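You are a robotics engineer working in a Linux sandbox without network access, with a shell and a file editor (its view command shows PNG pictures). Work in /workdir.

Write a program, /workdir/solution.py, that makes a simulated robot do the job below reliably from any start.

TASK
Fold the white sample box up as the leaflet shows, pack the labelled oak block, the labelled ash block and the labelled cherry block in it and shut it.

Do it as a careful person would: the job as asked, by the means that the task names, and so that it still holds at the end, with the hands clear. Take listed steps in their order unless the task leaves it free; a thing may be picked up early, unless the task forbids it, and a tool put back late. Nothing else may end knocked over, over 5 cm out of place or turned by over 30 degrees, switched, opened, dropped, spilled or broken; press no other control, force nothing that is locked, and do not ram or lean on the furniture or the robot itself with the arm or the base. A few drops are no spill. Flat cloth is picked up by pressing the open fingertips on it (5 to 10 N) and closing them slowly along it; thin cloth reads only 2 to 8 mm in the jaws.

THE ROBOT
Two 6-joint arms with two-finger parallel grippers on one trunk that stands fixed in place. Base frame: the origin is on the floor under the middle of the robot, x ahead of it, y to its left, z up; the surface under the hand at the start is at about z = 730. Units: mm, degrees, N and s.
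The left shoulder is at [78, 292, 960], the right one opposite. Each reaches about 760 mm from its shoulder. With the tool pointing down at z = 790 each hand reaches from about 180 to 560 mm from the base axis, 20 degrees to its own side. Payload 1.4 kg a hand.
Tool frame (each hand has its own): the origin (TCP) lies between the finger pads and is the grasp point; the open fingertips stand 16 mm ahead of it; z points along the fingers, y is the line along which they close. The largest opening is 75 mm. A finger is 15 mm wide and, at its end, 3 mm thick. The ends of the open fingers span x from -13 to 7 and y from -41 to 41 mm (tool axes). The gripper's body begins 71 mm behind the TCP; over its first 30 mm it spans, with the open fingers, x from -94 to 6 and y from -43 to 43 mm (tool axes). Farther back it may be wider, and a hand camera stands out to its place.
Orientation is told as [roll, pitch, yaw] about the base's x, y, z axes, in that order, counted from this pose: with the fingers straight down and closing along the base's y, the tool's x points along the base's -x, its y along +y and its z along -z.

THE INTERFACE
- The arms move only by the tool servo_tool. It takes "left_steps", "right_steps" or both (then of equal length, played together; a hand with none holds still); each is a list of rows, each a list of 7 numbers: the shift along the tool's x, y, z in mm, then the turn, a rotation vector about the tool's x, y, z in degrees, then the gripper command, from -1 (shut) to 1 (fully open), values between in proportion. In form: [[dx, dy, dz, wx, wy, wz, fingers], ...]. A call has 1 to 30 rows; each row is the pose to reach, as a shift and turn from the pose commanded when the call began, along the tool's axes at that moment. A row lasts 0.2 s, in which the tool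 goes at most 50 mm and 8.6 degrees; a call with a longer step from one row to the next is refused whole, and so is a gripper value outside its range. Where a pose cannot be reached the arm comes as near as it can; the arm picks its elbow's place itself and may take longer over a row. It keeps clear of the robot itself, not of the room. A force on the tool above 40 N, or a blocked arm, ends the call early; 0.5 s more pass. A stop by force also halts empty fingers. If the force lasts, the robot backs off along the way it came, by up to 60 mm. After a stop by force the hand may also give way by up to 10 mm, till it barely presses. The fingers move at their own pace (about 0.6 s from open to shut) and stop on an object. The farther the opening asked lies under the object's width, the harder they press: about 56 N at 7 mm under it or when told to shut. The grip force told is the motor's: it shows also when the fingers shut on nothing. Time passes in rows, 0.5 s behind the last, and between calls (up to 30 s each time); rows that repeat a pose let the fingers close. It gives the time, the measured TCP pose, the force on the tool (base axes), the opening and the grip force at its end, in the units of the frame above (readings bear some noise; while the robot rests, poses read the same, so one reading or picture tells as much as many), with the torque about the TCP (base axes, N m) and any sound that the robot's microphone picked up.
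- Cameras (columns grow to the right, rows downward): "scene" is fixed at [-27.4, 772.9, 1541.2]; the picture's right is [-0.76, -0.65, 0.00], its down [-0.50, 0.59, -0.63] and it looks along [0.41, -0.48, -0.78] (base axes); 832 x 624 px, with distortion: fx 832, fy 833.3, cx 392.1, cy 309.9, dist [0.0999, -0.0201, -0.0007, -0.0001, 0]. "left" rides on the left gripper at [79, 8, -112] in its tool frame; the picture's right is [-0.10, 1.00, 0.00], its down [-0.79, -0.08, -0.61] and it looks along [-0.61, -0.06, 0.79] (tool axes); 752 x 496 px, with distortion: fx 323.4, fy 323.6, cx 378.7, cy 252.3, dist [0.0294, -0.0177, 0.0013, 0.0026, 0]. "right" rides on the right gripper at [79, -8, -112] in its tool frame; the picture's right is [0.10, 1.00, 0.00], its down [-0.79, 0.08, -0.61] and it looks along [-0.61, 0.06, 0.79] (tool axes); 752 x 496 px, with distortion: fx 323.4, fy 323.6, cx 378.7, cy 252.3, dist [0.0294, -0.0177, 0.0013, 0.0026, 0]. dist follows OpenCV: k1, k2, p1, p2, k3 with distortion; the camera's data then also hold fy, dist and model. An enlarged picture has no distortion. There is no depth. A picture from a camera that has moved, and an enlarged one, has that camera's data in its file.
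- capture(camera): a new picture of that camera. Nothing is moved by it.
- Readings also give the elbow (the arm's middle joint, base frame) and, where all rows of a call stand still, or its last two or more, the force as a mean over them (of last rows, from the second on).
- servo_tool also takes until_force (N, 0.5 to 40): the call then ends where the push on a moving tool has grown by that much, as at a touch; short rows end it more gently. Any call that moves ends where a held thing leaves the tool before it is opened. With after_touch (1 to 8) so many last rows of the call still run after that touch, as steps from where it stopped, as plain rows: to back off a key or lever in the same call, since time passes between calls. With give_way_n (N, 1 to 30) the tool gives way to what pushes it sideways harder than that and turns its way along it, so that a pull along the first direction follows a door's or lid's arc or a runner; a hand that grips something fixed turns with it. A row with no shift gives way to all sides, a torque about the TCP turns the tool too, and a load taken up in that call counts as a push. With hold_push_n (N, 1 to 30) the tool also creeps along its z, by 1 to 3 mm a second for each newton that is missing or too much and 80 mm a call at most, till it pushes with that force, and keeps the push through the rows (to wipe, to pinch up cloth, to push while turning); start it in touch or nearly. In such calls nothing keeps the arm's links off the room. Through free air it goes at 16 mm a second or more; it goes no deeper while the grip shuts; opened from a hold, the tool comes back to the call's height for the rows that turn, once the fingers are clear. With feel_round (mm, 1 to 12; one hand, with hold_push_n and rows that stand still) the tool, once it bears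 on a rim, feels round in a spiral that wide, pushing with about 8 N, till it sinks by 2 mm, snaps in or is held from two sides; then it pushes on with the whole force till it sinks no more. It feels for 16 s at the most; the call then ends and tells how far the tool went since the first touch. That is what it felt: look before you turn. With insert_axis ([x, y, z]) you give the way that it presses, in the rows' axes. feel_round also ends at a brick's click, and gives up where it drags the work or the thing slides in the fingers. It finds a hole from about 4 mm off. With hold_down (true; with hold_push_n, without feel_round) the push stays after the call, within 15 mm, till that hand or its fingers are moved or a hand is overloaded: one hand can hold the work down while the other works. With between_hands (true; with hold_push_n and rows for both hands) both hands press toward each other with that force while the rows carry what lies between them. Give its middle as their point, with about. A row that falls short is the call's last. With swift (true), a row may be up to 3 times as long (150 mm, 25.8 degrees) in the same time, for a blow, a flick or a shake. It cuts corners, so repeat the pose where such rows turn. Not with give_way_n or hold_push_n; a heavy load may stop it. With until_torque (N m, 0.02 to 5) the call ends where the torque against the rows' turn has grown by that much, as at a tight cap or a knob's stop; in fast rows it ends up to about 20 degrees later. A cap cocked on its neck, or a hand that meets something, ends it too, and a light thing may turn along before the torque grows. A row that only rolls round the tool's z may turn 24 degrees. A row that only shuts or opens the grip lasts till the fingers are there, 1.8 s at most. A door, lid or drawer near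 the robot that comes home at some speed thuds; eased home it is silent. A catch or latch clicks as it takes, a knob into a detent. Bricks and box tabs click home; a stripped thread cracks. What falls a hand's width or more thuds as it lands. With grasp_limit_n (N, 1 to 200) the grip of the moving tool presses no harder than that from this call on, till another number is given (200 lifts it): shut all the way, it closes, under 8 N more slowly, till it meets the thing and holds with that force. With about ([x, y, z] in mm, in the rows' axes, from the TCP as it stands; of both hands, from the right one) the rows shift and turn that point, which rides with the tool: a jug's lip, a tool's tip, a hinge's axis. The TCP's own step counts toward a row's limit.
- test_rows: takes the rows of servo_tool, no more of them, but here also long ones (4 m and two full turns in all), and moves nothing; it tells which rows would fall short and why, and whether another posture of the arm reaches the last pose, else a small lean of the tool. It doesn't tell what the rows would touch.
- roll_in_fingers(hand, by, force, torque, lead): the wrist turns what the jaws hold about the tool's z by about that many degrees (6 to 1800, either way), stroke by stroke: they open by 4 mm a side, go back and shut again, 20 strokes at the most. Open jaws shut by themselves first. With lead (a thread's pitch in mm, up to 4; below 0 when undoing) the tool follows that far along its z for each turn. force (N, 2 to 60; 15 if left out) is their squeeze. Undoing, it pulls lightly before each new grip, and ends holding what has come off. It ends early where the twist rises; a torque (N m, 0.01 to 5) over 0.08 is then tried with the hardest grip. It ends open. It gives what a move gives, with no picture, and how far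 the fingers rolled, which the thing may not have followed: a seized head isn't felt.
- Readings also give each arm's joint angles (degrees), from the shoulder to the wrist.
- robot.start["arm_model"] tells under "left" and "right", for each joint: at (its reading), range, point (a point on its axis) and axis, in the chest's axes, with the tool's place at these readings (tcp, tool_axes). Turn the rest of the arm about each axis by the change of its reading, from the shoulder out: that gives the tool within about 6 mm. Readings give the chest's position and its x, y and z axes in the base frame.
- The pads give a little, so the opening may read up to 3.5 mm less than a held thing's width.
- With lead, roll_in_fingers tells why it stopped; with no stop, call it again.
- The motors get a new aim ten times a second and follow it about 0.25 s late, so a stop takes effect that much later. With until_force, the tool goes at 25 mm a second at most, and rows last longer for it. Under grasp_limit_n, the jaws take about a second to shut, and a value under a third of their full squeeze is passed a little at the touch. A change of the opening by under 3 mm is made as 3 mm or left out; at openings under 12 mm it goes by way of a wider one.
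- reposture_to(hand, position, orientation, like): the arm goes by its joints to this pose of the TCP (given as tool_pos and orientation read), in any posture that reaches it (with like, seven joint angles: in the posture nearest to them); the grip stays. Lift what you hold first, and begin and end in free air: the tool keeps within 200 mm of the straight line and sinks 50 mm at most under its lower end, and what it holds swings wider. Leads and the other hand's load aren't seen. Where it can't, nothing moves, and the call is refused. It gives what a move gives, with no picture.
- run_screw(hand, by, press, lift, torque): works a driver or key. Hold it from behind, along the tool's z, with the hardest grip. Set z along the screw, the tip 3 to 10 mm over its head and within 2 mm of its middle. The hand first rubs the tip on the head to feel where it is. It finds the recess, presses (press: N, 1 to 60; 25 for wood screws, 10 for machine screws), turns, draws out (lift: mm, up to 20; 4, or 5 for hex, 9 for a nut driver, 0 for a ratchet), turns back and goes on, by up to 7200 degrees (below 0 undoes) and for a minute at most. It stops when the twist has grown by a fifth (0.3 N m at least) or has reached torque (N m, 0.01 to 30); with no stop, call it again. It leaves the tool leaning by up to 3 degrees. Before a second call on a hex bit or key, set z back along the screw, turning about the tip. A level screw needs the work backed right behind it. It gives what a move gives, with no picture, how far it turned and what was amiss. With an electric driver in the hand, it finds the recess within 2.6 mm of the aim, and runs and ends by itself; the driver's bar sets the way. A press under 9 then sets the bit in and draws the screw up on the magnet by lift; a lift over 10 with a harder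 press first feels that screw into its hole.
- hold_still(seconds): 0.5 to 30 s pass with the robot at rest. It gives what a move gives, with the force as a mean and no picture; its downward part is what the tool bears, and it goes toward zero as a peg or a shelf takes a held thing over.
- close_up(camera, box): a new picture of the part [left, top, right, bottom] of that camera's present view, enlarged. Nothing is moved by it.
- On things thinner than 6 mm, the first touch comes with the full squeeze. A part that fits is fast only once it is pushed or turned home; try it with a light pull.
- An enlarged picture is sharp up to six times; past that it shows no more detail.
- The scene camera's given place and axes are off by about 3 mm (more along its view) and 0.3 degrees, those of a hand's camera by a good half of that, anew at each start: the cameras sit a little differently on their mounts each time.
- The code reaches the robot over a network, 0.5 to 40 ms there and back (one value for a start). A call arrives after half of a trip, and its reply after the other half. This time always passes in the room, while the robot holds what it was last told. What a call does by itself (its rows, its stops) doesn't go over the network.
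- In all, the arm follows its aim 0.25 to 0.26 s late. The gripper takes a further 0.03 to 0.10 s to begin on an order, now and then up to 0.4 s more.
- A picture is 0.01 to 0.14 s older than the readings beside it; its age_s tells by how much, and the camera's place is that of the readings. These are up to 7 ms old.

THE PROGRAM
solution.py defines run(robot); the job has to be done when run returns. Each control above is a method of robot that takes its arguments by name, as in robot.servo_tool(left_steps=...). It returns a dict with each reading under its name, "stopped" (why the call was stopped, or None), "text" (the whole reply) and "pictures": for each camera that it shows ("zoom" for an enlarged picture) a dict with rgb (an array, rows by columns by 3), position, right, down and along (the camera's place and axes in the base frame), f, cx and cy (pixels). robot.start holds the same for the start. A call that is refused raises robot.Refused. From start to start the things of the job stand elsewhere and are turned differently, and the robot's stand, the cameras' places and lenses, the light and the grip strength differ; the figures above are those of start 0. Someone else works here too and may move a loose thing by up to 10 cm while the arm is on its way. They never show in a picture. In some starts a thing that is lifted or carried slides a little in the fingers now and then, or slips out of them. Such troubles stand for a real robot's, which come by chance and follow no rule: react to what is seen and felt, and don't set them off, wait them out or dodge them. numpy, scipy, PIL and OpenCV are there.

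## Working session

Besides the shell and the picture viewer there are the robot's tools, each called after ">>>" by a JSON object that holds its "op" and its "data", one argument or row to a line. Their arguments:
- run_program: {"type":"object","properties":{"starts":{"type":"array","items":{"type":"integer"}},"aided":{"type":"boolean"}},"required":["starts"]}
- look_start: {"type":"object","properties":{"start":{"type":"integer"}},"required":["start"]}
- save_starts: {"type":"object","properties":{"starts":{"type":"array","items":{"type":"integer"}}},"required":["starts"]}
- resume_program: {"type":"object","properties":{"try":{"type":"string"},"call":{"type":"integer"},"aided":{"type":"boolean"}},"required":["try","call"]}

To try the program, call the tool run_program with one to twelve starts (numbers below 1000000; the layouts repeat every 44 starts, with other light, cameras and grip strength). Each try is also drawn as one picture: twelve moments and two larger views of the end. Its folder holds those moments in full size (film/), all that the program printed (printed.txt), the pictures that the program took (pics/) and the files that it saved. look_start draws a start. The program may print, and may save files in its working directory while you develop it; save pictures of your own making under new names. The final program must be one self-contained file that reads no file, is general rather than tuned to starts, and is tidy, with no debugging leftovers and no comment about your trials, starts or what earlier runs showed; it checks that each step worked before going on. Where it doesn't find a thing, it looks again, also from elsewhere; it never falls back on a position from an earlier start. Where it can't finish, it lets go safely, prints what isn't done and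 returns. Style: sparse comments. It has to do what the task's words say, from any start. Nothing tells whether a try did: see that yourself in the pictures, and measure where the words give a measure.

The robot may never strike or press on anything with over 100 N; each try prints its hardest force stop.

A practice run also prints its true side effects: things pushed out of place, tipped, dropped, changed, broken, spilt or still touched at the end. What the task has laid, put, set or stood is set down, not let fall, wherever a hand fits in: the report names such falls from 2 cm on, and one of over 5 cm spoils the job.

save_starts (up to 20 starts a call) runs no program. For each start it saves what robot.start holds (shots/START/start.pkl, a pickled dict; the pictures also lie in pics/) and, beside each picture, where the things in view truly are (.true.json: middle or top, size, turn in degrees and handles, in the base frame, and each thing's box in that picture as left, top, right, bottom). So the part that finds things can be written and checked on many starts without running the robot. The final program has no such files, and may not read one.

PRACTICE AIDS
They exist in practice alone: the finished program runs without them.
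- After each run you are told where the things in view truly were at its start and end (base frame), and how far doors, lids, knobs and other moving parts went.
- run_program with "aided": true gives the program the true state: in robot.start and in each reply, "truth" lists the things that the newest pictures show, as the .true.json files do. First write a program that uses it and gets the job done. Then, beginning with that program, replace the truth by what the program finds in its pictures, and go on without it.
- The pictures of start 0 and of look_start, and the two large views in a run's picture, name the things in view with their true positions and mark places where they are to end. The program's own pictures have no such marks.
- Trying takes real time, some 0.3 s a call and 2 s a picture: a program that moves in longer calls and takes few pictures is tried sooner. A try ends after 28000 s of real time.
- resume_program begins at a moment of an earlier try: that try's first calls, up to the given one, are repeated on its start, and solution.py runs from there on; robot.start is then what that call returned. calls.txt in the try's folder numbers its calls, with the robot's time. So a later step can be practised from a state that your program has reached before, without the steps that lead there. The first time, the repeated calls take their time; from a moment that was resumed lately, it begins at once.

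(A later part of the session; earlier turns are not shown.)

```bash
cd /workdir; cat src/core.py src/model.py
```

```text
"""Folds the sample box, packs the three blocks in it and shuts it."""
import re
from collections import Counter, namedtuple
from contextlib import suppress
from itertools import product

import cv2
import numpy as np
from scipy.ndimage import map_coordinates
from scipy.spatial.distance import cdist
from scipy.spatial.transform import Rotation

TABLE = 730.0
UP = np.array([0.0, 0.0, 1.0])
NONE = np.zeros(3)


class Trouble(Exception):
    """A step that could not be done."""


class NoWay(Trouble):
    """No clear way was found."""


# ---------------------------------------------------------------- geometry

def vec(*values):
    return np.array(values, float)


def unit(v):
    return np.asarray(v, float) / np.linalg.norm(v)


def rv(degrees):
    return cv2.Rodrigues(np.radians(np.asarray(degrees, float)))[0]


def turn_of(R):
    w = vec(R[2, 1] - R[1, 2], R[0, 2] - R[2, 0], R[1, 0] - R[0, 1]) / 2
    sine, cosine = np.linalg.norm(w), (np.trace(R) - 1) / 2
    if cosine < -0.99:
        return np.degrees(cv2.Rodrigues(np.ascontiguousarray(R))[0].ravel())
    return np.degrees(w * (np.arctan2(sine, cosine) / sine if sine > 1e-9 else 1.0))


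def T(R=np.eye(3), p=NONE):
    M = np.eye(4)
    M[:3, :3] = R
    M[:3, 3] = p
    return M


def inv(M):
    return T(M[:3, :3].T, -M[:3, :3].T @ M[:3, 3])


def apply(M, points):
    return np.asarray(points, float) @ M[:3, :3].T + M[:3, 3]


def about(point, degrees):
    R = rv(degrees)
    return T(R, point - R @ point)


def squared(R):
    U, _, V = np.linalg.svd(R)
    return U @ V


def blend(A, B, share):
    R = A[:3, :3] @ rv(turn_of(A[:3, :3].T @ B[:3, :3]) * share)
    return T(R, A[:3, 3] + (B[:3, 3] - A[:3, 3]) * share)


def gap(A, B):
    return np.linalg.norm(B[:3, 3] - A[:3, 3]), np.linalg.norm(turn_of(A[:3, :3].T @ B[:3, :3]))


def flat_pose(x, y, yaw, z=TABLE):
    return T(rv([0, 0, yaw]), [x, y, z])


def yaw_of(M):
    return np.degrees(np.arctan2(M[1, 0], M[0, 0]))


def wrap(angle, period=360.0):
    return (angle + period / 2) % period - period / 2


def cos(degrees):
    return np.cos(np.radians(degrees))


def sin(degrees):
    return np.sin(np.radians(degrees))


# ---------------------------------------------------------------- the arms

DOWN = np.diag([-1.0, 1.0, -1.0])
TIP = vec(1.5, 0, 16)
JOINTS = [0, 1, 3, 4, 5, 6]
STIFFNESS = np.radians([80, 80, 80, 10, 10, 10])  # N m per degree
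FRICTION = vec(0.25, 1.0, 0.6, 0.5, 0.48, 0.42)  # degrees of lag
GIVE = 0.16  # mm per N that the readings don't show

# A pose of the tool, the force it is to exert at the tool point `at`, and its opening.
Aim = namedtuple('Aim', 'pose force at opening', defaults=(NONE, TIP, None))


def stacked(aims):
    return Aim(*(np.array(column, float) for column in zip(*aims)))


def moved(frame, aim):
    return aim._replace(pose=frame @ aim.pose, force=aim.force @ frame[:3, :3].T)


def lifted(aim, height):
    return aim._replace(pose=T(p=UP * height) @ aim.pose, force=NONE)


def pressing(aim, press, sideways=NONE):
    return aim._replace(pose=T(p=-UP * GIVE * press) @ aim.pose, force=sideways - press * UP)


def placed(point, R, at=TIP):
    return T(R, np.asarray(point, float) - R @ at)


def leaning(heading, lean):
    """Fingers level with each other, pointing down and by `lean` toward the heading."""
    return rv([0, 0, heading]) @ rv([0, -lean, 0]) @ DOWN


def sole(lean):
    return vec(1.5 + 5.5 * np.clip(lean / 5, -1, 1), 0, 16)


class Kinematics:
    def __init__(self, model, chest):
        self.axes = np.array([unit(a) for a in np.array(model['axis'])[JOINTS]])
        self.points = p = np.array(model['point'])[JOINTS] + chest
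        self.zero = np.array(model['at'])[JOINTS]
        self.limits = np.array(model['range'], float)[JOINTS]
        self.tool = T(squared(np.array(model['tool_axes']).T), np.array(model['tcp']) + chest)
        wrist = p[5] + self.axes[5] * ((p[4] - p[5]) @ self.axes[5])
        self.wrist = apply(inv(self.tool), wrist)
        self.lengths = np.linalg.norm([p[2] - p[1], p[3] - p[2], wrist - p[3]], axis=1)
        self.neck = np.linalg.norm((p[1] - p[0])[:2])
        shapes = self.shape(self.pose(self.zero + np.eye(7, 6, -1)))[0]
        self.signs = np.sign(np.diag(shapes[1:] - shapes[0]))
        self.origin = self.zero - self.signs * shapes[0]

    def chain(self, q):
        """The tool's pose, and each joint's axis and a point on it; q may hold many postures."""
        M, axes, points = np.broadcast_to(np.eye(4), q.shape[:-1] + (4, 4)), [], []
        for axis, point, angle in zip(self.axes, self.points, (q - self.zero).T):
            axes.append(M[..., :3, :3] @ axis)
            points.append(M[..., :3, :3] @ point + M[..., :3, 3])
            K = np.zeros((4, 4))
            K[:3] = np.c_[np.cross(np.eye(3), axis), np.cross(point, axis)]
            M = M @ (np.eye(4) + np.multiply.outer(sin(angle), K) + np.multiply.outer(1 - cos(angle), K @ K))
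        return M @ self.tool, np.stack(axes, -2), np.stack(points, -2)

    def pose(self, q):
        return self.chain(q)[0]

    def torques(self, q, force, at):
        M, axes, points = self.chain(q)
        point = (M[..., :3, :3] @ at[..., None])[..., 0] + M[..., :3, 3]
        return (np.cross(axes, point[..., None, :] - points) * force[..., None, :]).sum(-1) / 1000

    def shape(self, poses):
        """For many poses at once: the links' angles, the reach left, and shoulder, elbow and wrist points."""
        upper, fore, hand = self.lengths
        x, z = poses[:, :3, 0], poses[:, :3, 2]
        wrist = poses[:, :3, :3] @ self.wrist + poses[:, :3, 3]
        heading = np.arctan2(*(wrist - self.points[0])[:, 1::-1].T)
        out = np.c_[np.cos(heading), np.sin(heading), 0 * heading]

        def ray(rise):
            return out * np.cos(rise)[:, None] + UP * np.sin(rise)[:, None]
        shoulder = vec(*self.points[0][:2], self.points[1][2]) + self.neck * out
        pitch = np.arctan2((z * out).sum(1), -z[:, 2]) - np.pi / 2
        knuckle = wrist - hand * ray(pitch)
        d = knuckle - shoulder
        span = np.linalg.norm(d, axis=1)
        rise = np.arctan2(d[:, 2], (d * out).sum(1)) + np.arccos(
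            np.clip((upper ** 2 + span ** 2 - fore ** 2) / (2 * upper * span), -1, 1))
        bend = np.arccos(np.clip((span ** 2 - upper ** 2 - fore ** 2) / (2 * upper * fore), -1, 1))
        across = ray(pitch + np.pi / 2)
        sway = np.arcsin(np.clip((z * np.cross(UP, out)).sum(1), -1, 1))
        roll = np.arctan2((np.cross(x, across) * z).sum(1), -(x * across).sum(1))
        angles = np.degrees(np.c_[heading, rise, bend, rise - bend - pitch, sway, roll])
        return angles, upper + fore - span, (shoulder, shoulder + upper * ray(rise), knuckle, wrist, across)

    def inverse(self, poses):
        """Joint angles for each pose, and the degrees left to the nearest limit."""
        angles, reach, _ = self.shape(poses)
        q = self.origin + self.signs * angles
        slack = np.minimum(q - self.limits[:, 0], self.limits[:, 1] - q).min(1)
        return q, np.minimum(slack, reach / 2 - 1)


class Arm:
    """Plans in true coordinates and makes up for joint offsets, friction and softness."""

    def __init__(self, cell, hand):
        start = cell.robot.start
        self.cell, self.hand = cell, hand
        self.kin = Kinematics(start['arm_model'][hand], vec(0, 0, round(start['chest position'][2])))
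        self.offset, self.bias, self.lag = np.zeros(6), vec(0, 0, -0.3, 0, 0, 0), FRICTION.copy()
        self.opening, self.adrift, self.laden = self.read('opening'), False, False
        self.rest, self.brace, self.floor = vec(-15, -5, 95, 70, 90, 0), None, 0.0
        self.mount = inv(self.kin.pose(self.joints())) @ camera_pose(start['pictures'][hand])
        self.restart()

    def read(self, name):
        return self.cell.reply[f'{self.hand}_{name}']

    def joints(self):
        return np.array(self.read('joint angles'))[JOINTS]

    def read_pose(self):
        roll, pitch, yaw = self.read('orientation')
        return T(rv([0, 0, yaw]) @ rv([0, pitch, 0]) @ rv([roll, 0, 0]) @ DOWN, self.read('tool_pos'))

    def restart(self):
        self.sent, self.q = self.read_pose(), self.joints()
        self.side, self.torque, self.force = np.zeros(6), np.zeros(6), NONE

    def pose(self):
        return self.kin.pose(self.joints() + self.offset)

    def goal(self):
        return self.kin.pose(self.q + self.offset)

    def command(self, q, torque):
        self.side = np.clip(self.side + (q - self.q) / 0.05, -1, 1)
        self.q, self.torque = q, torque
        row = {self: (self.kin.pose(q + self.bias + self.lag * self.side + torque / STIFFNESS), self.opening)}
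        if self.brace:
            arm, hold = self.brace
            row.update(arm.command(arm.q, arm.kin.torques(arm.q, hold.force - self.force * (0.5, 0.5, 0), hold.at)))
        return row

    def solve(self, pose):
        (q,), (slack,) = self.kin.inverse(pose[None])
        if slack < -4:
            raise Trouble('a pose is out of the %s arm\'s reach' % self.hand)
        return q - self.offset

    def row(self, aim):
        q, self.force = self.solve(aim.pose), aim.force
        return self.command(q, self.kin.torques(q, aim.force, aim.at))

    def move(self, *aims, step=30.0, turn=6.0, hold=0, ease=False, **options):
        """Goes through the aims in straight lines."""
        rows = []
        for aim in aims:
            self.solve(aim.pose)
        for aim in aims:
            A, B, torque, force = self.goal() @ T(p=aim.at), aim.pose @ T(p=aim.at), self.torque, self.force
            change = np.abs(self.kin.torques(self.q, aim.force, aim.at) - torque).max()
            count = int(np.ceil(max(*np.divide(gap(A, B), (step, turn)), change / 0.7, 1.0) - 0.01))
            self.opening = self.opening if aim.opening is None else aim.opening
            shares = np.arange(1, count + 1) / count
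            if ease and aim is aims[-1]:
                shares = np.r_[shares[:-1], 1 - vec(0.45, 0.15, 0.03, 0) / count]
            for share in shares:
                q = self.kin.inverse((blend(A, B, share) @ T(p=-aim.at))[None])[0][0] - self.offset
                self.force = force + share * (aim.force - force)
                rows.append(self.command(q, torque + share * (self.kin.torques(q, aim.force, aim.at) - torque)))
        self.send(rows + rows[-1:] * hold, **options)

    def follow(self, aims, limit=8.0, gain=0.7, **options):
        """Goes from aim to aim against a load, adding what force it takes to stay on the way."""
        extra = NONE
        for aim in aims:
            self.move(aim._replace(force=aim.force + extra), **options)
            levers = self.kin.torques(self.q, np.eye(3), aim.at)
            give = levers / STIFFNESS @ levers.T * np.radians(1000) + GIVE * np.eye(3)
            extra = extra + gain * np.linalg.solve(give, apply(aim.pose, aim.at) - apply(self.pose(), aim.at))
            extra = extra * min(1, limit / np.linalg.norm(extra))

    def swing(self, *stops, pace=7.0):
        rows = []
        for q in stops:
            start = self.q
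            count = int(np.ceil(max(np.abs((q - start) / [0.8, 0.8, 1, 1, 1, 1.2]).max() / pace, 1)))
            rows += [self.command(start + (q - start) * (i + 1) / count, np.zeros(6)) for i in range(count)]
        self.send(rows, grasp_limit_n=200)

    def grip(self, opening, hold=0, **options):
        self.opening = opening
        self.send([self.command(self.q, self.torque)] * (1 + hold), **options)

    def settle(self, within=1.5):
        """In free air, corrects what the readings say is left of the way."""
        for _ in range(2):
            shift, turn = gap(self.pose() @ T(p=TIP), self.goal() @ T(p=TIP))
            if shift < within and turn < 0.4 * within:
                return
            error = np.clip(self.q - self.joints(), -1.2, 1.2)
            before = self.bias + self.lag * self.side
            self.side = np.where(np.abs(error) > 0.25, np.sign(error), self.side)
            self.bias = np.clip(self.bias + 0.5 * error, -1.2, 1.2)
            after = self.bias + self.lag * self.side
            self.send([{self: (self.kin.pose(self.q + before + (after - before) * share), self.opening)}
                       for share in (0.55, 0.8, 0.93, 1.0)])

    def send(self, rows, **options):
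        """Each row tells the pose to command and the opening, for this arm and for one that braces it."""
        arms, again = list(rows[0]), 0
        while rows:
            steps, last = [], {arm: arm.sent for arm in arms}
            for row in rows:
                count = int(max(max(np.divide(gap(last[arm], row[arm][0]), (49.0, 8.4))) for arm in arms)) + 1
                steps += [{arm: (blend(last[arm], row[arm][0], (i + 1) / count), row[arm][1]) for arm in arms}
                          for i in range(count)]
                last = {arm: row[arm][0] for arm in arms}
            tables, rows = {}, steps[30:]
            for arm in arms:
                back, table = inv(arm.sent), tables.setdefault(arm.hand + '_steps', [])
                for arm.sent, opening in (step[arm] for step in steps[:30]):
                    D = back @ arm.sent
                    table.append([float(x) for x in (*D[:3, 3], *turn_of(D[:3, :3]), np.clip(opening / 37.5 - 1, -1, 1))])
            reply = self.cell.order('servo_tool', **tables, **options)
            short = [float(mm) + 4 * float(degrees)
                     for mm, degrees in re.findall(r'short by ([\d.]+) mm and ([\d.]+) degrees', reply['text'])]
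            for arm in arms:
                arm.adrift |= bool(short or reply['stopped'])
            # A pad that merely comes off the card stops the call too.
            parted = re.search(r'row (\d+).*left the tool', reply['stopped'] or '')
            if parted and not self.laden and again < 4:
                rows, again = steps[max(int(parted.group(1)) - 2, 0):], again + 1
                for arm in arms:
                    arm.sent = arm.read_pose()
            elif reply['stopped'] or max(short, default=0) > 12 or 'would meet' in reply['text']:
                for arm in arms:
                    arm.restart()
                raise Trouble('the %s arm was stopped' % self.hand)

    def anchor(self):
        """In free air after a stop: commands a known pose, from which the rows count again."""
        R = self.sent[:3, :3] @ DOWN
        angles = np.degrees([np.arctan2(R[2, 1], R[2, 2]), -np.arcsin(R[2, 0]), np.arctan2(R[1, 0], R[0, 0])])
        with suppress(self.cell.robot.Refused):
            self.cell.order('reposture_to', hand=self.hand, position=self.sent[:3, 3].tolist(), orientation=angles.tolist(),
                            like=list(self.read('joint angles')))
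            self.adrift = False

# ---------------------------------------------------------------- the blank
# Box axes: u across the box, v from its front toward the lid, w up from the table.

CARD = 3.0


def mirrored(points):
    return points + [(-u, v) for u, v in points[::-1]]


def make_panels():
    """name: (parent, point on the crease, crease axis, outline, outline edges that are creases)"""
    panels = {
        'base': (None, None, None, mirrored([(96.5, -86.5), (96.5, 86.5)]), range(4)),
        'front': ('base', (0, -86.5), (-1, 0), mirrored([(97.5, -134.7), (97.5, -86.5)]), (1, 3)),
        'top': ('front', (0, -134.7), (-1, 0), mirrored([(93.2, -141.4), (93.2, -134.7)]), (1, 3)),
        'inner': ('top', (0, -141.4), (-1, 0),
                  mirrored([(35.0, -186.0), (37.0, -189.2), (68.2, -189.2), (70.2, -186.0), (90.3, -186.0),
                            (93.0, -141.4)]), (5,)),
        'back': ('base', (0, 86.5), (1, 0), mirrored([(96.2, 86.5), (96.2, 134.7)]), (1, 3)),
        'lid': ('back', (0, 134.7), (1, 0), mirrored([(92.2, 134.7), (92.2, 297.2)]), range(4)),
        'tuck': ('lid', (0, 297.2), (1, 0), mirrored([(86.7, 297.2), (75.3, 336.3)]), (3,)),
    }
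    for tag, s in (('+', 1), ('-', -1)):
        def half(points):
            return [(s * u, v) for u, v in points]
        panels['side' + tag] = ('base', (s * 96.5, 0), (0, -s),
                                half([(96.5, -83.2), (143.5, -83.2), (143.5, 83.2), (96.5, 83.2)]), (0, 2, 3))
        panels['front ear' + tag] = ('side' + tag, (0, -83.2), (-1, 0),
                                     half([(99.6, -83.2), (99.6, -142.2), (131.8, -142.2), (141.8, -122.0),
                                           (141.8, -83.2)]), (4,))
        panels['back ear' + tag] = ('side' + tag, (0, 83.2), (1, 0),
                                    half([(99.6, 83.2), (99.6, 138.3), (132.0, 138.3), (141.8, 118.3),
                                          (141.8, 83.2)]), (4,))
        panels['wing' + tag] = ('lid', (s * 92.2, 0), (0, -s),
                                half([(92.2, 140.7), (99.5, 142.0), (107.0, 147.3), (115.3, 156.5),
                                      (123.5, 169.3), (131.7, 185.3), (131.7, 274.5), (92.2, 290.2)]), (7,))
    return panels


PANELS = make_panels()
CREASES = [name for name in PANELS if name != 'base']
SLOTS = [[(s * 34.4, -77.2), (s * 70.8, -77.2), (s * 70.8, -81.7), (s * 34.4, -81.7)] for s in (1, -1)]


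def family(name):
    return [name] + [kin for child in CREASES if PANELS[child][0] == name for kin in family(child)]


def panel_frames(angles):
    """For each panel, the motion that takes its place in the flat blank to its folded place."""
    frames = {'base': np.eye(4)}
    for name in CREASES:
        parent, point, axis = PANELS[name][:3]
        p = np.array([*point, CARD / 2])
        R = rv(np.array([*axis, 0.0]) * angles.get(name, 0.0))
        frames[name] = frames[parent] @ T(R, p - R @ p)
    return frames


def face_samples(spacing=12.0):
    samples = {}
    for name, panel in PANELS.items():
        outline = np.array(panel[3], np.float32)
        low, high = outline.min(0), outline.max(0)
        u, v = (np.linspace(a, b, int((b - a) / spacing) + 2) for a, b in zip(low, high))
        samples[name] = np.array([(x, y, CARD / 2) for x in u for y in v
                                  if cv2.pointPolygonTest(outline, (float(x), float(y)), True) > -2])
    return samples


FACE_POINTS = face_samples()


def card_points(angles, names=PANELS, above=8.0):
    """Points of the panels that stand up from the table, in box axes."""
    frames = panel_frames(angles)
    points = np.concatenate([apply(frames[name], FACE_POINTS[name]) for name in names])
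    return np.r_[points[points[:, 2] > above], [(0, 0, -500)]]
```

```bash
cd /workdir; cat src/pack.py src/lid.py src/cell.py
```

```text
# ---------------------------------------------------------------- packing

PLACES = (53.0, -53.0, 0.0)


def block_grasp(flip, lean, along=0.0):
    """The tool's pose in the block's axes: jaws across it, leaning along it."""
    return placed((along, 0, -2), leaning(90 - 90 * flip, flip * lean), sole(flip * lean))


def place_of(u):
    return flat_pose(u, 2, 90, CARD + BLOCK[2] / 2)


class Put(Work):
    """Stands for setting the blocks down in the box."""

    def __init__(self, cell, arm, flip, lean):
        super().__init__(cell, arm, flip, lean)
        self.grasp = block_grasp(flip, lean)

    def outline(self):
        return [lifted(Aim(place_of(u) @ self.grasp, opening=46.0), height) for u in PLACES[:2] for height in (40, 75)]


def ferry(start, end, count=7):
    """Level poses from above one place of a block to above another."""
    turn, heights = wrap(yaw_of(end) - yaw_of(start)), np.linspace(start[2, 3] + 55, end[2, 3] + 72, count)
    return [flat_pose(*(start[:2, 3] + (end[:2, 3] - start[:2, 3]) * share), yaw_of(start) + turn * share, max(height, TABLE + 84))
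            for share, height in zip(np.linspace(0, 1, count), heights)]


def plan_ferry(cell, arm, block, goal):
    """The best way to take the block to the goal: its room, the block's poses on the way, and the grasp."""
    options, card = [], cell.card()
    for start in (block.pose, block.pose @ flat_pose(0, 0, 180, 0)):
        way = np.array([start, *ferry(start, goal), goal])
        for flip, lean, along in product((1, -1), range(-48, 49, 12), (0, -25, 25)):
            grasp = block_grasp(flip, lean, along)
            poses = way @ grasp
            margin = room(cell, arm, poses, 60.0, ignored='board').min()
            if margin > 0:
                margin = min(margin, 2 * apart(balls(arm, poses, 46.0), card).min() + 20)
            options.append((capped(margin) - abs(lean) / 5 - abs(along) / 4, way, grasp))
    return max(options, key=lambda option: option[0])


def sight_block(cell, arm, block):
    """Where the block lies as seen from the hand that hovers over it."""
    cell.wait()
    seen = blocks_in(cell, cell.look(arm.hand), block.pose[:3, 3], 90)
    label = apply(block.pose, (LABEL_PLACE, 0, 0))
    for other in seen:
        if np.linalg.norm(apply(other.pose, (LABEL_PLACE, 0, 0)) - label) < 22:
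            turn = wrap(yaw_of(other.pose) - yaw_of(block.pose), 180)
            if abs(turn) < 8:
                return T(p=apply(other.pose, (LABEL_PLACE, 0, 0)) - label) @ about(label, UP * turn)
    raise Trouble('a block has moved')


def set_down(arm, aim):
    arm.move(lifted(aim, 8), step=15, ease=True)
    arm.settle()
    arm.move(pressing(aim, 4), step=3, hold=1)
    arm.laden, loose = False, aim._replace(opening=arm.read('opening') + 8)
    arm.move(loose, hold=2)
    arm.move(lifted(loose, 75), step=12)


def holding(arm):
    return abs(arm.read('opening') - BLOCK[1]) < 5


def pack_block(cell, arm, block, way, grasp):
    pick = Aim(way[0] @ grasp, opening=66.0)
    bring(cell, arm, lifted(pick, 70), *[Aim(pose @ grasp, opening=66.0) for pose in way])
    pick = moved(sight_block(cell, arm, block), pick)
    arm.move(lifted(pick, 22), ease=True)
    arm.settle()
    arm.move(pick, pressing(lifted(pick, -7), 5), step=6, hold=1)
    error = apply(arm.pose(), TIP)[2] - apply(arm.goal(), TIP)[2]
    pick = lifted(pick, np.clip(error, -4, 6))
    arm.move(pick, step=3)
    arm.grip(0.0, hold=2, grasp_limit_n=40)
    note('   held', arm.read('opening'), arm.read('grasp_force'), 'touch %.1f' % error)  #D
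    if not holding(arm):
        raise Trouble('the block is not in the jaws')
    pick, arm.laden = pick._replace(opening=0.0), True
    *over, put = [Aim(pose @ grasp, opening=0.0) for pose in way[1:]]
    try:
        arm.move(lifted(pick, 20), *over, ease=True)
        arm.settle()
        peek(cell, arm.hand)  #D
        if not holding(arm):
            raise Trouble('the block has slipped out')
        set_down(arm, put)
    except Trouble:
        if arm.laden and holding(arm):
            arm.move(Aim(raised(arm.pose(), 85)), over[0])
            set_down(arm, pick)
        raise


def drag_block(cell, arm, block, others):
    """Draws a block that lies too far to be grasped nearer, under two fingertips."""
    board, here = cell.obstacles['board'][0], block.pose[:3, 3]
    shoulder, ways = arm.kin.points[0] * (1, 1, 0) + here * UP, []
    for way in (70 * board[:3, 1], -70 * board[:3, 1], 45 * unit(shoulder - here)):
        free = all(np.abs(apply(inv(other.pose), here + way))[1] > 50 for other in others)
        ways.append((np.linalg.norm(here + way - shoulder) + 100 * (not free), way))
    way, options = min(ways, key=lambda option: option[0])[1], []
    for heading, lean, opening in product(range(-180, 180, 10), range(0, 66, 8), (50.0, 16.0)):
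        aim = Aim(placed(here + UP * BLOCK[2] / 2, leaning(heading, lean), sole(lean)), NONE, sole(lean), opening)
        if abs(aim.pose[:3, 1] @ block.pose[:3, 1]) * opening < 24:
            poses = np.array([T(p=shift) @ aim.pose for shift in (35 * UP, NONE, way, way + 35 * UP)])
            options.append((capped(room(cell, arm, poses, opening, ignored='board').min()) - lean / 6 + opening / 10, aim))
    aim = max(options, key=lambda option: option[0])[1]
    bring(cell, arm, lifted(aim, 35))
    aim = moved(sight_block(cell, arm, block), aim)
    arm.move(lifted(aim, 8), step=15, ease=True)
    arm.settle()
    end = moved(T(p=way), aim)
    arm.move(pressing(aim, 2), pressing(aim, 5), step=3)
    arm.move(pressing(end, 5, 2.5 * unit(way)), step=10, hold=1)
    arm.move(pressing(end, 2), lifted(end, 35), step=10)


def take_stock(cell):
    """The blocks in the box and those elsewhere; looks farther afield till all are found."""
    box, board = cell.box[:3, 3], cell.obstacles['board'][0][:3, 3]
    left, right = cell.arms.values()
    blocks, earlier = [], []
    for arm, spot, radius in [(right, box, 90), (right, board, 130), (left, box, 90), (right, (box + board) / 2, 130),
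                              (right, board, 200), (right, box, 90), (left, apply(cell.box, (0, 150, 0)), 200)]:
        other = cell.other(arm)
        if apart(bulk(other), spot + np.outer((50, 150, 250), UP)) < 110:
            park(cell, other)
        blocks = distinct(blocks + scout(cell, arm, spot + 20 * UP, earlier[2:], radius))
        earlier.append(arm.q)
        if len(blocks) >= len(BLOCKS):
            break
    inside = [np.abs(apply(inv(cell.box), block.pose[:3, 3])[:2]).max() < 75 for block in blocks]
    return [b for b, x in zip(blocks, inside) if x], [b for b, x in zip(blocks, inside) if not x]


def free_place(cell, packed):
    """Where across the box the next block goes: in the middle of the widest gap, or at its outer end."""
    spans = sorted((u.min(), u.max()) for block in packed
                   for u in [apply(inv(cell.box) @ block.pose, [(x, y, 0) for x in (-55, 55) for y in (-21, 21)])[:, 0]])
    ends = [-85.0, *np.ravel(spans), 85.0]
    low, high = max(zip(ends[::2], ends[1::2]), key=lambda pair: pair[1] - pair[0])
    return PLACES[0] if high == 85 and low < 24 else PLACES[1] if low == -85 and high > -24 else (low + high) / 2, high - low


def pack(cell):
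    arm = cell.arms['right']
    packing = Job(cell, [Put(cell, arm, flip, lean) for flip in (1, -1) for lean in (12, 24)])
    cell.failures.clear()
    arrange(cell, Both(packing, Shutting(cell)), 4.0)
    for _ in range(12):
        checkpoint(cell)  #D
        packed, loose = take_stock(cell)
        if len(packed) >= len(BLOCKS):
            return
        if not loose:
            continue
        u, width = free_place(cell, packed)
        if width < BLOCK[1] + 8:
            block = max(packed, key=lambda block: abs(wrap(yaw_of(inv(cell.box) @ block.pose) - 90, 180))
                        + np.abs(apply(inv(cell.box), block.pose[:3, 3])[0] - PLACES).min())
            loose, (u, width) = [block], free_place(cell, [other for other in packed if other is not block])
        loose.sort(key=lambda block: list(BLOCKS).index(block.name))
        plans = [(block, *plan_ferry(cell, arm, block, cell.box @ place_of(u))) for block in loose]
        block, score, way, grasp = max(plans, key=lambda plan: min(plan[1], 2))
        note('pack', len(packed), len(loose), block.name, round(score), 'u %.0f' % u, grasp[:3, 2], grasp[:3, 3])  #D
        if score > -6:
            attempt(cell, lambda: pack_block(cell, arm, block, way, grasp))
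        else:
            attempt(cell, lambda: drag_block(cell, arm, block, [other for other in loose if other is not block]))
    raise Trouble('%d of the blocks are in the box' % len(packed))

# ---------------------------------------------------------------- the lid

def lid_angles(slope):
    back = min(90.0, max(0.6 * slope, slope - 13))
    return {'back': back, 'lid': slope - back}


def lid_frame(slope):
    """From axes on the lid's outer face (u, away from its hinge, inward) to box axes."""
    return panel_frames(lid_angles(slope))['lid'] @ T(p=(0, 134.7, 0))


def lid_slope(cell):
    return cell.angles['back'] + cell.angles['lid']


def front_holds(cell, slope, during=slice(None)):
    grasps = [Aim(placed((u, -83.2, 42), leaning(heading, lean), NONE), NONE, NONE, 28.0)
              for u in (-55, 0, 55) for heading in (0, 180) for lean in (-45, -30, -15, 0, 15, 30, 45)]
    return Holds(grasps, 5.0, during, card_points({**cell.angles, **lid_angles(slope)}, family('back')))


class LidWork(Work):
    """While the lid goes up, the other hand grasps the front wall, or the box would tip."""

    def perform(self, hold):
        cell = self.cell
        self.holder, self.hold = Work(cell, cell.other(self.arm)), hold
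        bring_both(cell, self.arm, moved(cell.box, self.outline()[0]), moved(cell.box, lifted(hold, 45)))
        glance(cell, self.holder.arm)
        self.holder.go(lifted(hold, 25), lifted(hold, 0), step=15, ease=True)
        self.holder.arm.grip(0.0, grasp_limit_n=40)
        self.holder.go(pressing(hold, 5)._replace(opening=0.0), hold=2)
        self.sight()
        self.run()

    def free_front(self):
        self.holder.go(lifted(self.hold, 0)._replace(opening=0.0))
        self.holder.go(lifted(self.hold, 0), hold=1)
        self.holder.go(lifted(self.hold, 32), moved(T(p=vec(0, -90, 0)), lifted(self.hold, 40)))


class Lift(LidWork):
    """Takes the lid up by a wing, which turns between the pads, till it stays ajar."""

    def __init__(self, cell, arm, side, splay):
        super().__init__(cell, arm, side, splay)
        self.side, self.splay, self.cost = side, splay, abs(20 - splay) / 5

    def grasped(self, slope, opening=0.0):
        lid = lid_frame(slope)
        wing = lid @ T(rv((0, self.side * self.splay, 0)), (self.side * 92.2, 95, 1.5))
        R = wing[:3, :3] @ rv((-0.75 * slope - 6, 0, 0)) @ leaning(-90, 0)
        return Aim(placed(apply(wing, (0, 0, 30)), R, NONE), NONE, NONE, opening)

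    def outline(self):
        start = self.grasped(max(0, lid_slope(self.cell)), 68)
        return [start._replace(pose=backed(start.pose, 45)), start, self.grasped(45), self.grasped(90)]

    def run(self):
        start = max(0, lid_slope(self.cell))
        self.arm.settle()
        self.go(self.grasped(start, 68), step=12, ease=True)
        self.arm.grip(0.0, hold=1, grasp_limit_n=30)
        self.arm.grip(0.0, hold=3, grasp_limit_n=14)
        told(self, 'wing')  #D
        if self.arm.read('opening') < 1.2:
            raise Trouble('the wing is not in the jaws')
        self.go(*map(self.grasped, np.linspace(start, 90, 19)[1:]), hold=12)
        told(self, 'up', 'scene')  #D
        loose = self.grasped(45, 40)
        self.go(*map(self.grasped, (78, 66, 55, 45)), loose, loose, loose._replace(pose=backed(loose.pose, 60)))
        self.free_front()


class Poke(Work):
    """Lays the straight sides of both fingers on the other wing, one at its crease, and folds it in."""
    WIDTH = 22.0

    def __init__(self, cell, arm, side, lean):
        super().__init__(cell, arm, side, lean)
        self.side, self.lean = side, lean

    def beside(self, slope, off=0.0, squeeze=0.0):
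        lid = lid_frame(slope)
        R = rv(lid[:3, 1] * self.side * -16) @ rv((self.lean * (slope / 150) ** 2, 0, 0)) @ leaning(90 - 90 * self.side, 0)
        at = vec(7, np.sign(R[:, 1] @ lid[:3, 2]) * self.WIDTH / 2, 16)
        tip = apply(lid, (self.side * (85.5 + off), 98, 29))
        return Aim(placed(tip, R, at), vec(-self.side * squeeze, 0, 0), at, self.WIDTH)

    def outline(self):
        return [self.beside(124, 45), self.beside(150, 25), self.beside(124, 0, 8), self.beside(150, 0, 8)]


class Push(LidWork):
    """The inner fingertip pushes the lid over from behind; the outer pad is there to fold a wing in."""
    WIDTH, TILT = 74.0, 22.0

    def __init__(self, cell, arm, side, lean):
        super().__init__(cell, arm, side, lean)
        self.side, self.lean, self.poke = side, lean, None

    def behind(self, slope, off=34.0, squeeze=0.0, push=1.3, gap=0.0):
        lid = lid_frame(slope)
        along, inward = lid[:3, 1], lid[:3, 2]
        lean = np.interp(slope, (40, 110), (-24, self.lean))
        R = rv(along * self.side * np.interp(slope, (70, 120), (0, -self.TILT))) @ rv((lean, 0, 0)) @ leaning(90, 0)
        at = vec(7, -self.side * np.sign(R[0, 1]) * self.WIDTH / 2, 16)
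        corner = apply(lid, (self.side * (14 + off), 163.5, 0))
        depth = np.interp(slope, (20, 120), (40, 52))
        tip = corner + depth * (R[:, 2] if slope < 90 + lean else -along) + vec(0, gap, 0)
        return Aim(placed(tip, R, at), push * inward - vec(self.side * squeeze, 0, 0), at, self.WIDTH)

    def first_slope(self):
        return float(np.clip(lid_slope(self.cell) - 10, 18, 100))

    def outline(self):
        first = self.first_slope()
        start = self.behind(first, gap=22, push=0)
        return [lifted(start, 60), start, *(self.behind(max(first, slope)) for slope in (60, 95, 124)),
                self.behind(180, 26, push=5), self.behind(124, 0, 8, 0), self.behind(150, 0, 8, 0)]

    def together(self, *steps):
        """Both hands go through (slope, this hand's distance, the other's distance, squeeze) in step."""
        self.arm.send([{**self.row(self.behind(slope, own, squeeze)), **self.poke.row(self.poke.beside(slope, other, squeeze))}
                       for slope, own, other, squeeze in steps])

    def run(self):
        cell, poke, first = self.cell, self.poke, self.first_slope()
        self.go(self.behind(first, gap=22, push=0), step=12)
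        self.go(*[self.behind(slope, push=min(1.3, slope / 40)) for slope in np.arange(124, first, -4.8)[::-1]], step=25)
        told(self, '124', 'scene')  #D
        self.free_front()
        cell.angles.update(lid_angles(124))
        poke.arm.opening = poke.WIDTH
        travel(cell, poke.arm, cell.box @ poke.outline()[0].pose)
        poke.arm.settle()
        poke.go(poke.beside(124, 30), step=8)
        self.together(*[(124, max(0, 34 - 5 * i), max(0, 30 - 4.4 * i), np.clip(1.3 * (i - 2), 0, 8)) for i in range(1, 13)])
        told(self, 'squeezed', 'scene')  #D
        self.together(*[(slope, 0, 0, 8) for slope in range(126, 155, 2)])
        told(self, '154', 'scene')  #D
        self.together(*[(154, off, off, squeeze) for off, squeeze in ((0, 6), (2, 4), (5, 2), (10, 0), (16, 0), (22, 0), (26, 0))])
        told(self, 'loose', 'scene')  #D
        poke.go(moved(T(p=vec(0, -90, 30)), poke.beside(154, 45)))
        self.go(*[self.behind(slope, 26, 0, 4) for slope in np.linspace(156, 180, 10)], step=15)
        self.go(self.behind(180, 26, 0, 12), hold=15)
        told(self, 'pressed', 'scene')  #D
        self.go(*[lifted(self.behind(180, 26), height) for height in (4, 20, 70)], step=5)


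class Shutting:
    """One hand pushes the lid over and folds the near wing in, the other folds the far wing in."""

    def __init__(self, cell):
        left, right = cell.arms.values()
        self.cell, self.pokes = cell, [Poke(cell, right, 1, lean) for lean in (30, 45, 58, 70)]
        self.pushes = Job(cell, [Push(cell, left, -1, lean) for lean in (-36, -24, -12, 0)], family('back'), [],
                          front_holds(cell, 124, slice(5)))
        self.outlines = [stacked(poke.outline()) for poke in self.pokes]

    def rate(self, box):
        options = []
        pokes = [(poke, *loaded(self.cell, poke.arm, moved(box, outline))) for poke, outline in zip(self.pokes, self.outlines)]
        for score, push, _, ahead in self.pushes.rate_works(box):
            for poke, margin, led, _ in pokes:
                clear = min(margin.min(), *(between(ahead[[i]], led[[i]])[0] for i in (-2, -1)))
                options.append((min(score, capped(clear)), push, poke))
        score, push, poke = max(options, key=lambda option: option[0])
        push.poke = poke
        choice = Choice(score, push, ()) if score < -10 else self.pushes.rate(box, only=push)
        return choice._replace(score=min(score, choice.score))


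def blocks_in_sight(cell):
    return scout(cell, cell.arms['right'], cell.box[:3, 3] + 20 * UP, radius=90)


def shut(cell):
    left, moving = cell.arms['left'], family('back')
    cell.failures.clear()
    for _ in range(6):
        if lid_slope(cell) < 20:
            lifting = Job(cell, [Lift(cell, left, side, splay) for side in (1, -1) for splay in (8, 16, 24)], moving,
                          [lid_angles(slope) for slope in (45, 90)], front_holds(cell, 90))
            perform(cell, lifting, ['back', 'lid'], 2.0)
        else:
            perform(cell, Shutting(cell), ['back', 'lid', 'wing+', 'wing-'], 2.0)
            cell.wait(8)
            check(cell, 'back', 'lid')
            if lid_slope(cell) > 175 and not blocks_in_sight(cell):
                return
        cell.failures[cell.chosen] += 1
    raise Trouble('the lid stays ajar')

# ---------------------------------------------------------------- looking

class Cell:
    """The robot, and what is known of the things before it."""

    def __init__(self, robot):
        self.robot, self.reply, self.heard = robot, robot.start, ''
        self.box, self.angles, self.locked = flat_pose(400, 170, 0), dict.fromkeys(CREASES, 0.0), set()
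        self.mount_errors = {name: np.zeros(6) for name in MOUNT}
        self.obstacles, self.table_edge = {}, 0.0
        self.chosen, self.failures = None, Counter()
        self.arms = {hand: Arm(self, hand) for hand in ('left', 'right')}

    def other(self, arm):
        return self.arms['left' if arm.hand == 'right' else 'right']

    def card(self, names=PANELS, above=8.0):
        return apply(self.box, card_points(self.angles, names, above))

    def order(self, control, **arguments):
        self.reply = getattr(self.robot, control)(**arguments)
        self.heard += self.reply.get('heard') or ''
        return self.reply

    def wait(self, seconds=0.5):
        self.order('hold_still', seconds=seconds)

    def look(self, name):
        return View(self, name, self.robot.capture(camera=name)['pictures'][name])

    def zoom(self):
        scene = self.robot.start['pictures']['scene']
        local = apply(inv(camera_pose(scene)), self.card(above=-9)[:-1])
        pixels = local[:, :2] / local[:, 2:] * scene['f'] + (scene['cx'], scene['cy'])
        part = np.clip([pixels.min(0) - 45, pixels.max(0) + 45], 0, scene['rgb'].shape[1::-1]).astype(int)
        return View(self, 'scene', self.robot.close_up(camera='scene', box=part.ravel().tolist())['pictures']['zoom'])


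def in_sight(cameras, points):
    """For each place of a hand's camera, the share of the points that the gripper leaves in its picture."""
    local = (points - cameras[:, None, :3, 3]) @ cameras[:, :3, :3]
    x, y = np.moveaxis(local[..., :2] / np.maximum(local[..., 2:], 1), -1, 0)
    return ((np.abs(x) < 1.08) & (y > -0.73) & (y < 0.9 * np.maximum(0, np.abs(x) - 0.35) - 0.2)).mean(1)


def lookouts(arm, middle, distances, slants, count=4000):
    """Places of the arm's camera that have the middle in the upper half of the picture."""
    low, high = (-180, slants[0], -180, -28, distances[0]), (180, slants[1], 180, -20, distances[1])
    draws = np.random.default_rng(len(arm.cell.failures)).uniform(low, high, (count, 5))
    rays = Rotation.from_euler('ZYZ', draws[:, :3] + (0, 180, 0), degrees=True)
    cameras = np.tile(np.eye(4), (count, 1, 1))
    cameras[:, :3, :3] = (rays * Rotation.from_euler('X', draws[:, 3:4], degrees=True)).as_matrix()
    cameras[:, :3, 3] = middle - draws[:, 4:] * rays.apply(UP)
    return cameras


def go_look(cell, arm, points, earlier=(), distances=(270, 400), slants=(15, 50), focus=None):
    """Takes the arm's camera to where it sees these points, in a posture unlike those of earlier views."""
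    focus, other, now = points if focus is None else focus, cell.other(arm), arm.goal() @ arm.mount
    middle = (points.min(0) + points.max(0) + 2 * focus.mean(0)) / 4
    cameras = np.r_[[now], lookouts(arm, middle, distances, slants)]
    q, slack = arm.kin.inverse(cameras @ inv(arm.mount))
    rays = cameras[:, :3, 3] - middle
    distance = np.linalg.norm(rays, axis=1)
    merit = 20 * in_sight(cameras, points) + 20 * in_sight(cameras, focus) - np.abs(q - arm.q).max(1) / 25 - distance / 50
    merit += np.minimum(rays[:, 1] * (1 if arm.hand == 'left' else -1), 60) / 25
    merit[0] += 3 if distances[0] < distance[0] < distances[1] + 30 and rays[0, 2] > distance[0] * cos(slants[1] + 3) else -99
    if len(earlier):
        merit += np.minimum(cdist(q, np.array(earlier)).min(1), 80) / 4
    best = np.argsort(-merit)
    best = best[slack[best] > 6][:300]
    poses = cameras[best] @ inv(arm.mount)
    centres = balls(arm, poses, 75.0)
    margin = np.min([room(cell, arm, poses, 75.0) + 10, apart(centres, cell.card()), centres[:, TIPS, 2].min(1) - TABLE - 55,
                     between(centres, bulk(other)) - 10], 0)
    for i in best[margin > 25][:4]:
        with suppress(Trouble):
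            return travel(cell, arm, cameras[i] @ inv(arm.mount)) if i else None


def check(cell, *worked):
    """Looks at the box with all cameras, and again from elsewhere while they leave doubt."""
    box, angles, views = cell.box, dict(cell.angles), []
    shown = {name for crease in worked for name in family(crease)}
    for again in range(4):
        points = cell.card(above=-9)[:-1:6]
        for arm in cell.arms.values():
            go_look(cell, arm, points, [view.q for view in views if view.arm is arm], focus=cell.card(shown or PANELS, -9)[:-1:3])
        cell.wait()
        views = views[-3:] + [cell.look('left'), cell.look('right'), cell.zoom() if again < 2 else cell.look('scene')]
        doubts = track(cell, views, worked)
        found, share = support(cell, views)
        report(cell, views, worked, doubts)  #D
        if found < 60 or share < 0.6:
            cell.box, cell.angles = box, dict(angles)
        elif again or share > 0.7 and all(doubts[name] < 3 or name == 'inner' for name in worked):
            return
    raise Trouble('the box is not to be seen')


def glance(cell, arm):
    """Just before a hand touches the box: whether it is still there, and just where as seen from this hand."""
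    cell.wait()
    last, views = cell.box, [cell.look(arm.hand), cell.look('scene')]
    locate(cell, views)
    if np.any(np.greater(gap(last, cell.box), (7, 2.5))):
        raise Trouble('the box has moved')
    cell.box = last
    refine(cell, views[:1], (3, 2, 1.5), {name: 2.0 for name in CREASES if cell.angles[name] > 3}, shift=2.0)
    glanced(cell, views, last)  #D


def calibrate(cell):
    """Finds the flat blank, and learns from views of it how the arms' readings and the cameras' places are off."""
    views = [cell.look('scene')]
    cell.box = search(views, lambda eye: box_edges(flat_pose(400, 170, 0), cell.angles, eye), flat_pose(400, 170, 0), 220, 60, 12)[0]
    refine(cell, views, (12, 8, 5, 3, 2), {}, True)
    sights, points = [cell.look(hand) for hand in cell.arms], cell.card(above=-9)[:-1:6]
    for view in sights:
        register(cell, views, view)
    sights = [views[0], *sights]
    frame, score = find_leaflet(sights)
    cell.obstacles['leaflet'] = leaflet_block(T(p=(-25, 0, 0)) @ frame, 240) if score > 20 else leaflet_block(flat_pose(530, 0, 0), 900)
    postures = {arm: [arm.q] for arm in cell.arms.values()}
    for _ in range(7):
        for arm, earlier in postures.items():
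            go_look(cell, arm, points, earlier, (200, 330), (10, 55))
            earlier.append(arm.q)
        cell.wait()
        for hand in cell.arms:
            register(cell, views, cell.look(hand))
    for view in sights:
        view.locate()
    frame, score = find_leaflet(sights)
    if score > 20:
        cell.obstacles['leaflet'] = leaflet_block(frame)
    calibrated(cell, views, frame, score)  #D
    enough = all(sum(view.arm is arm for view in views) >= 4 for arm in postures)
    return sights + views[-6:] if enough and support(cell, [cell.look('scene')])[1] > 0.72 else None


def scout(cell, arm, spot, earlier=(), radius=130):
    """The blocks that this hand's camera sees from above the spot."""
    ring = np.arange(0, 360, 20)
    go_look(cell, arm, spot + radius * np.c_[cos(ring), sin(ring), 0 * ring], earlier, (280, 420), (0, 28 + 6 * len(earlier)))
    cell.wait()
    return blocks_in(cell, cell.look(arm.hand), spot, radius + 110)


def blocks_in(cell, view, spot, span):
    board, *corners = cell.obstacles['board']
    blocks = []
    for block in find_blocks(view, spot, span, TABLE + BOARD[2] + BLOCK[2]):
        ray = apply(block.pose, (LABEL_PLACE, 0, BLOCK[2] / 2)) - view.eye
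        drop = 0 if outside(apply(inv(board), block.pose[:3, 3]), *corners) < 0 else BOARD[2] - CARD / 2
        blocks.append(block._replace(pose=T(p=-drop * ray / ray[2]) @ block.pose))
    spotted(cell, view, blocks)  #D
    return blocks


def find_board(cell, views):
    """The board lies under the row of blocks."""
    arm, earlier = cell.arms['right'], []
    blocks = max((blocks_in(cell, view, vec(450, -180, TABLE), 320) for view in views), key=len)
    for place in [(450, -200), (300, -280), (600, -200), (450, -380), (450, -50), (450, -200)]:
        spot = np.mean([block.pose[:3, 3] for block in blocks], 0) if blocks else vec(*place, TABLE + 30)
        blocks = scout(cell, arm, spot, earlier)
        earlier.append(arm.q)
        if len(blocks) >= 3:
            break
    if not blocks:
        raise Trouble('the blocks are not to be seen')
    middle = np.median([block.pose[:3, 3] for block in blocks], 0)
    yaw = np.median([wrap(yaw_of(inv(blocks[0].pose) @ block.pose), 180) for block in blocks]) + yaw_of(blocks[0].pose)
    return flat_pose(*middle[:2], yaw), -BOARD / 2 * (1, 1, 2), vec(*BOARD[:2] / 2, BOARD[2] + BLOCK[2])


def survey(cell):
    # Till the board is found, it may lie anywhere.
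    cell.obstacles['board'] = flat_pose(0, 0, 0), vec(-2000, -2000, -99), vec(2000, 2000, 35)
    for _ in range(3):
        views = calibrate(cell)
        if views:
            break
        for arm in cell.arms.values():
            arm.offset[:] = 0
            park(cell, arm)
        cell.wait()
    else:
        raise Trouble('the blank is not to be seen')
    cell.obstacles['board'] = find_board(cell, views[:3])
    cell.table_edge = find_table_edge(cell, views)
    note('board', cell.obstacles['board'][0][:2, 3], round(yaw_of(cell.obstacles['board'][0])), 'edge', cell.table_edge)  #D
    check(cell)
```

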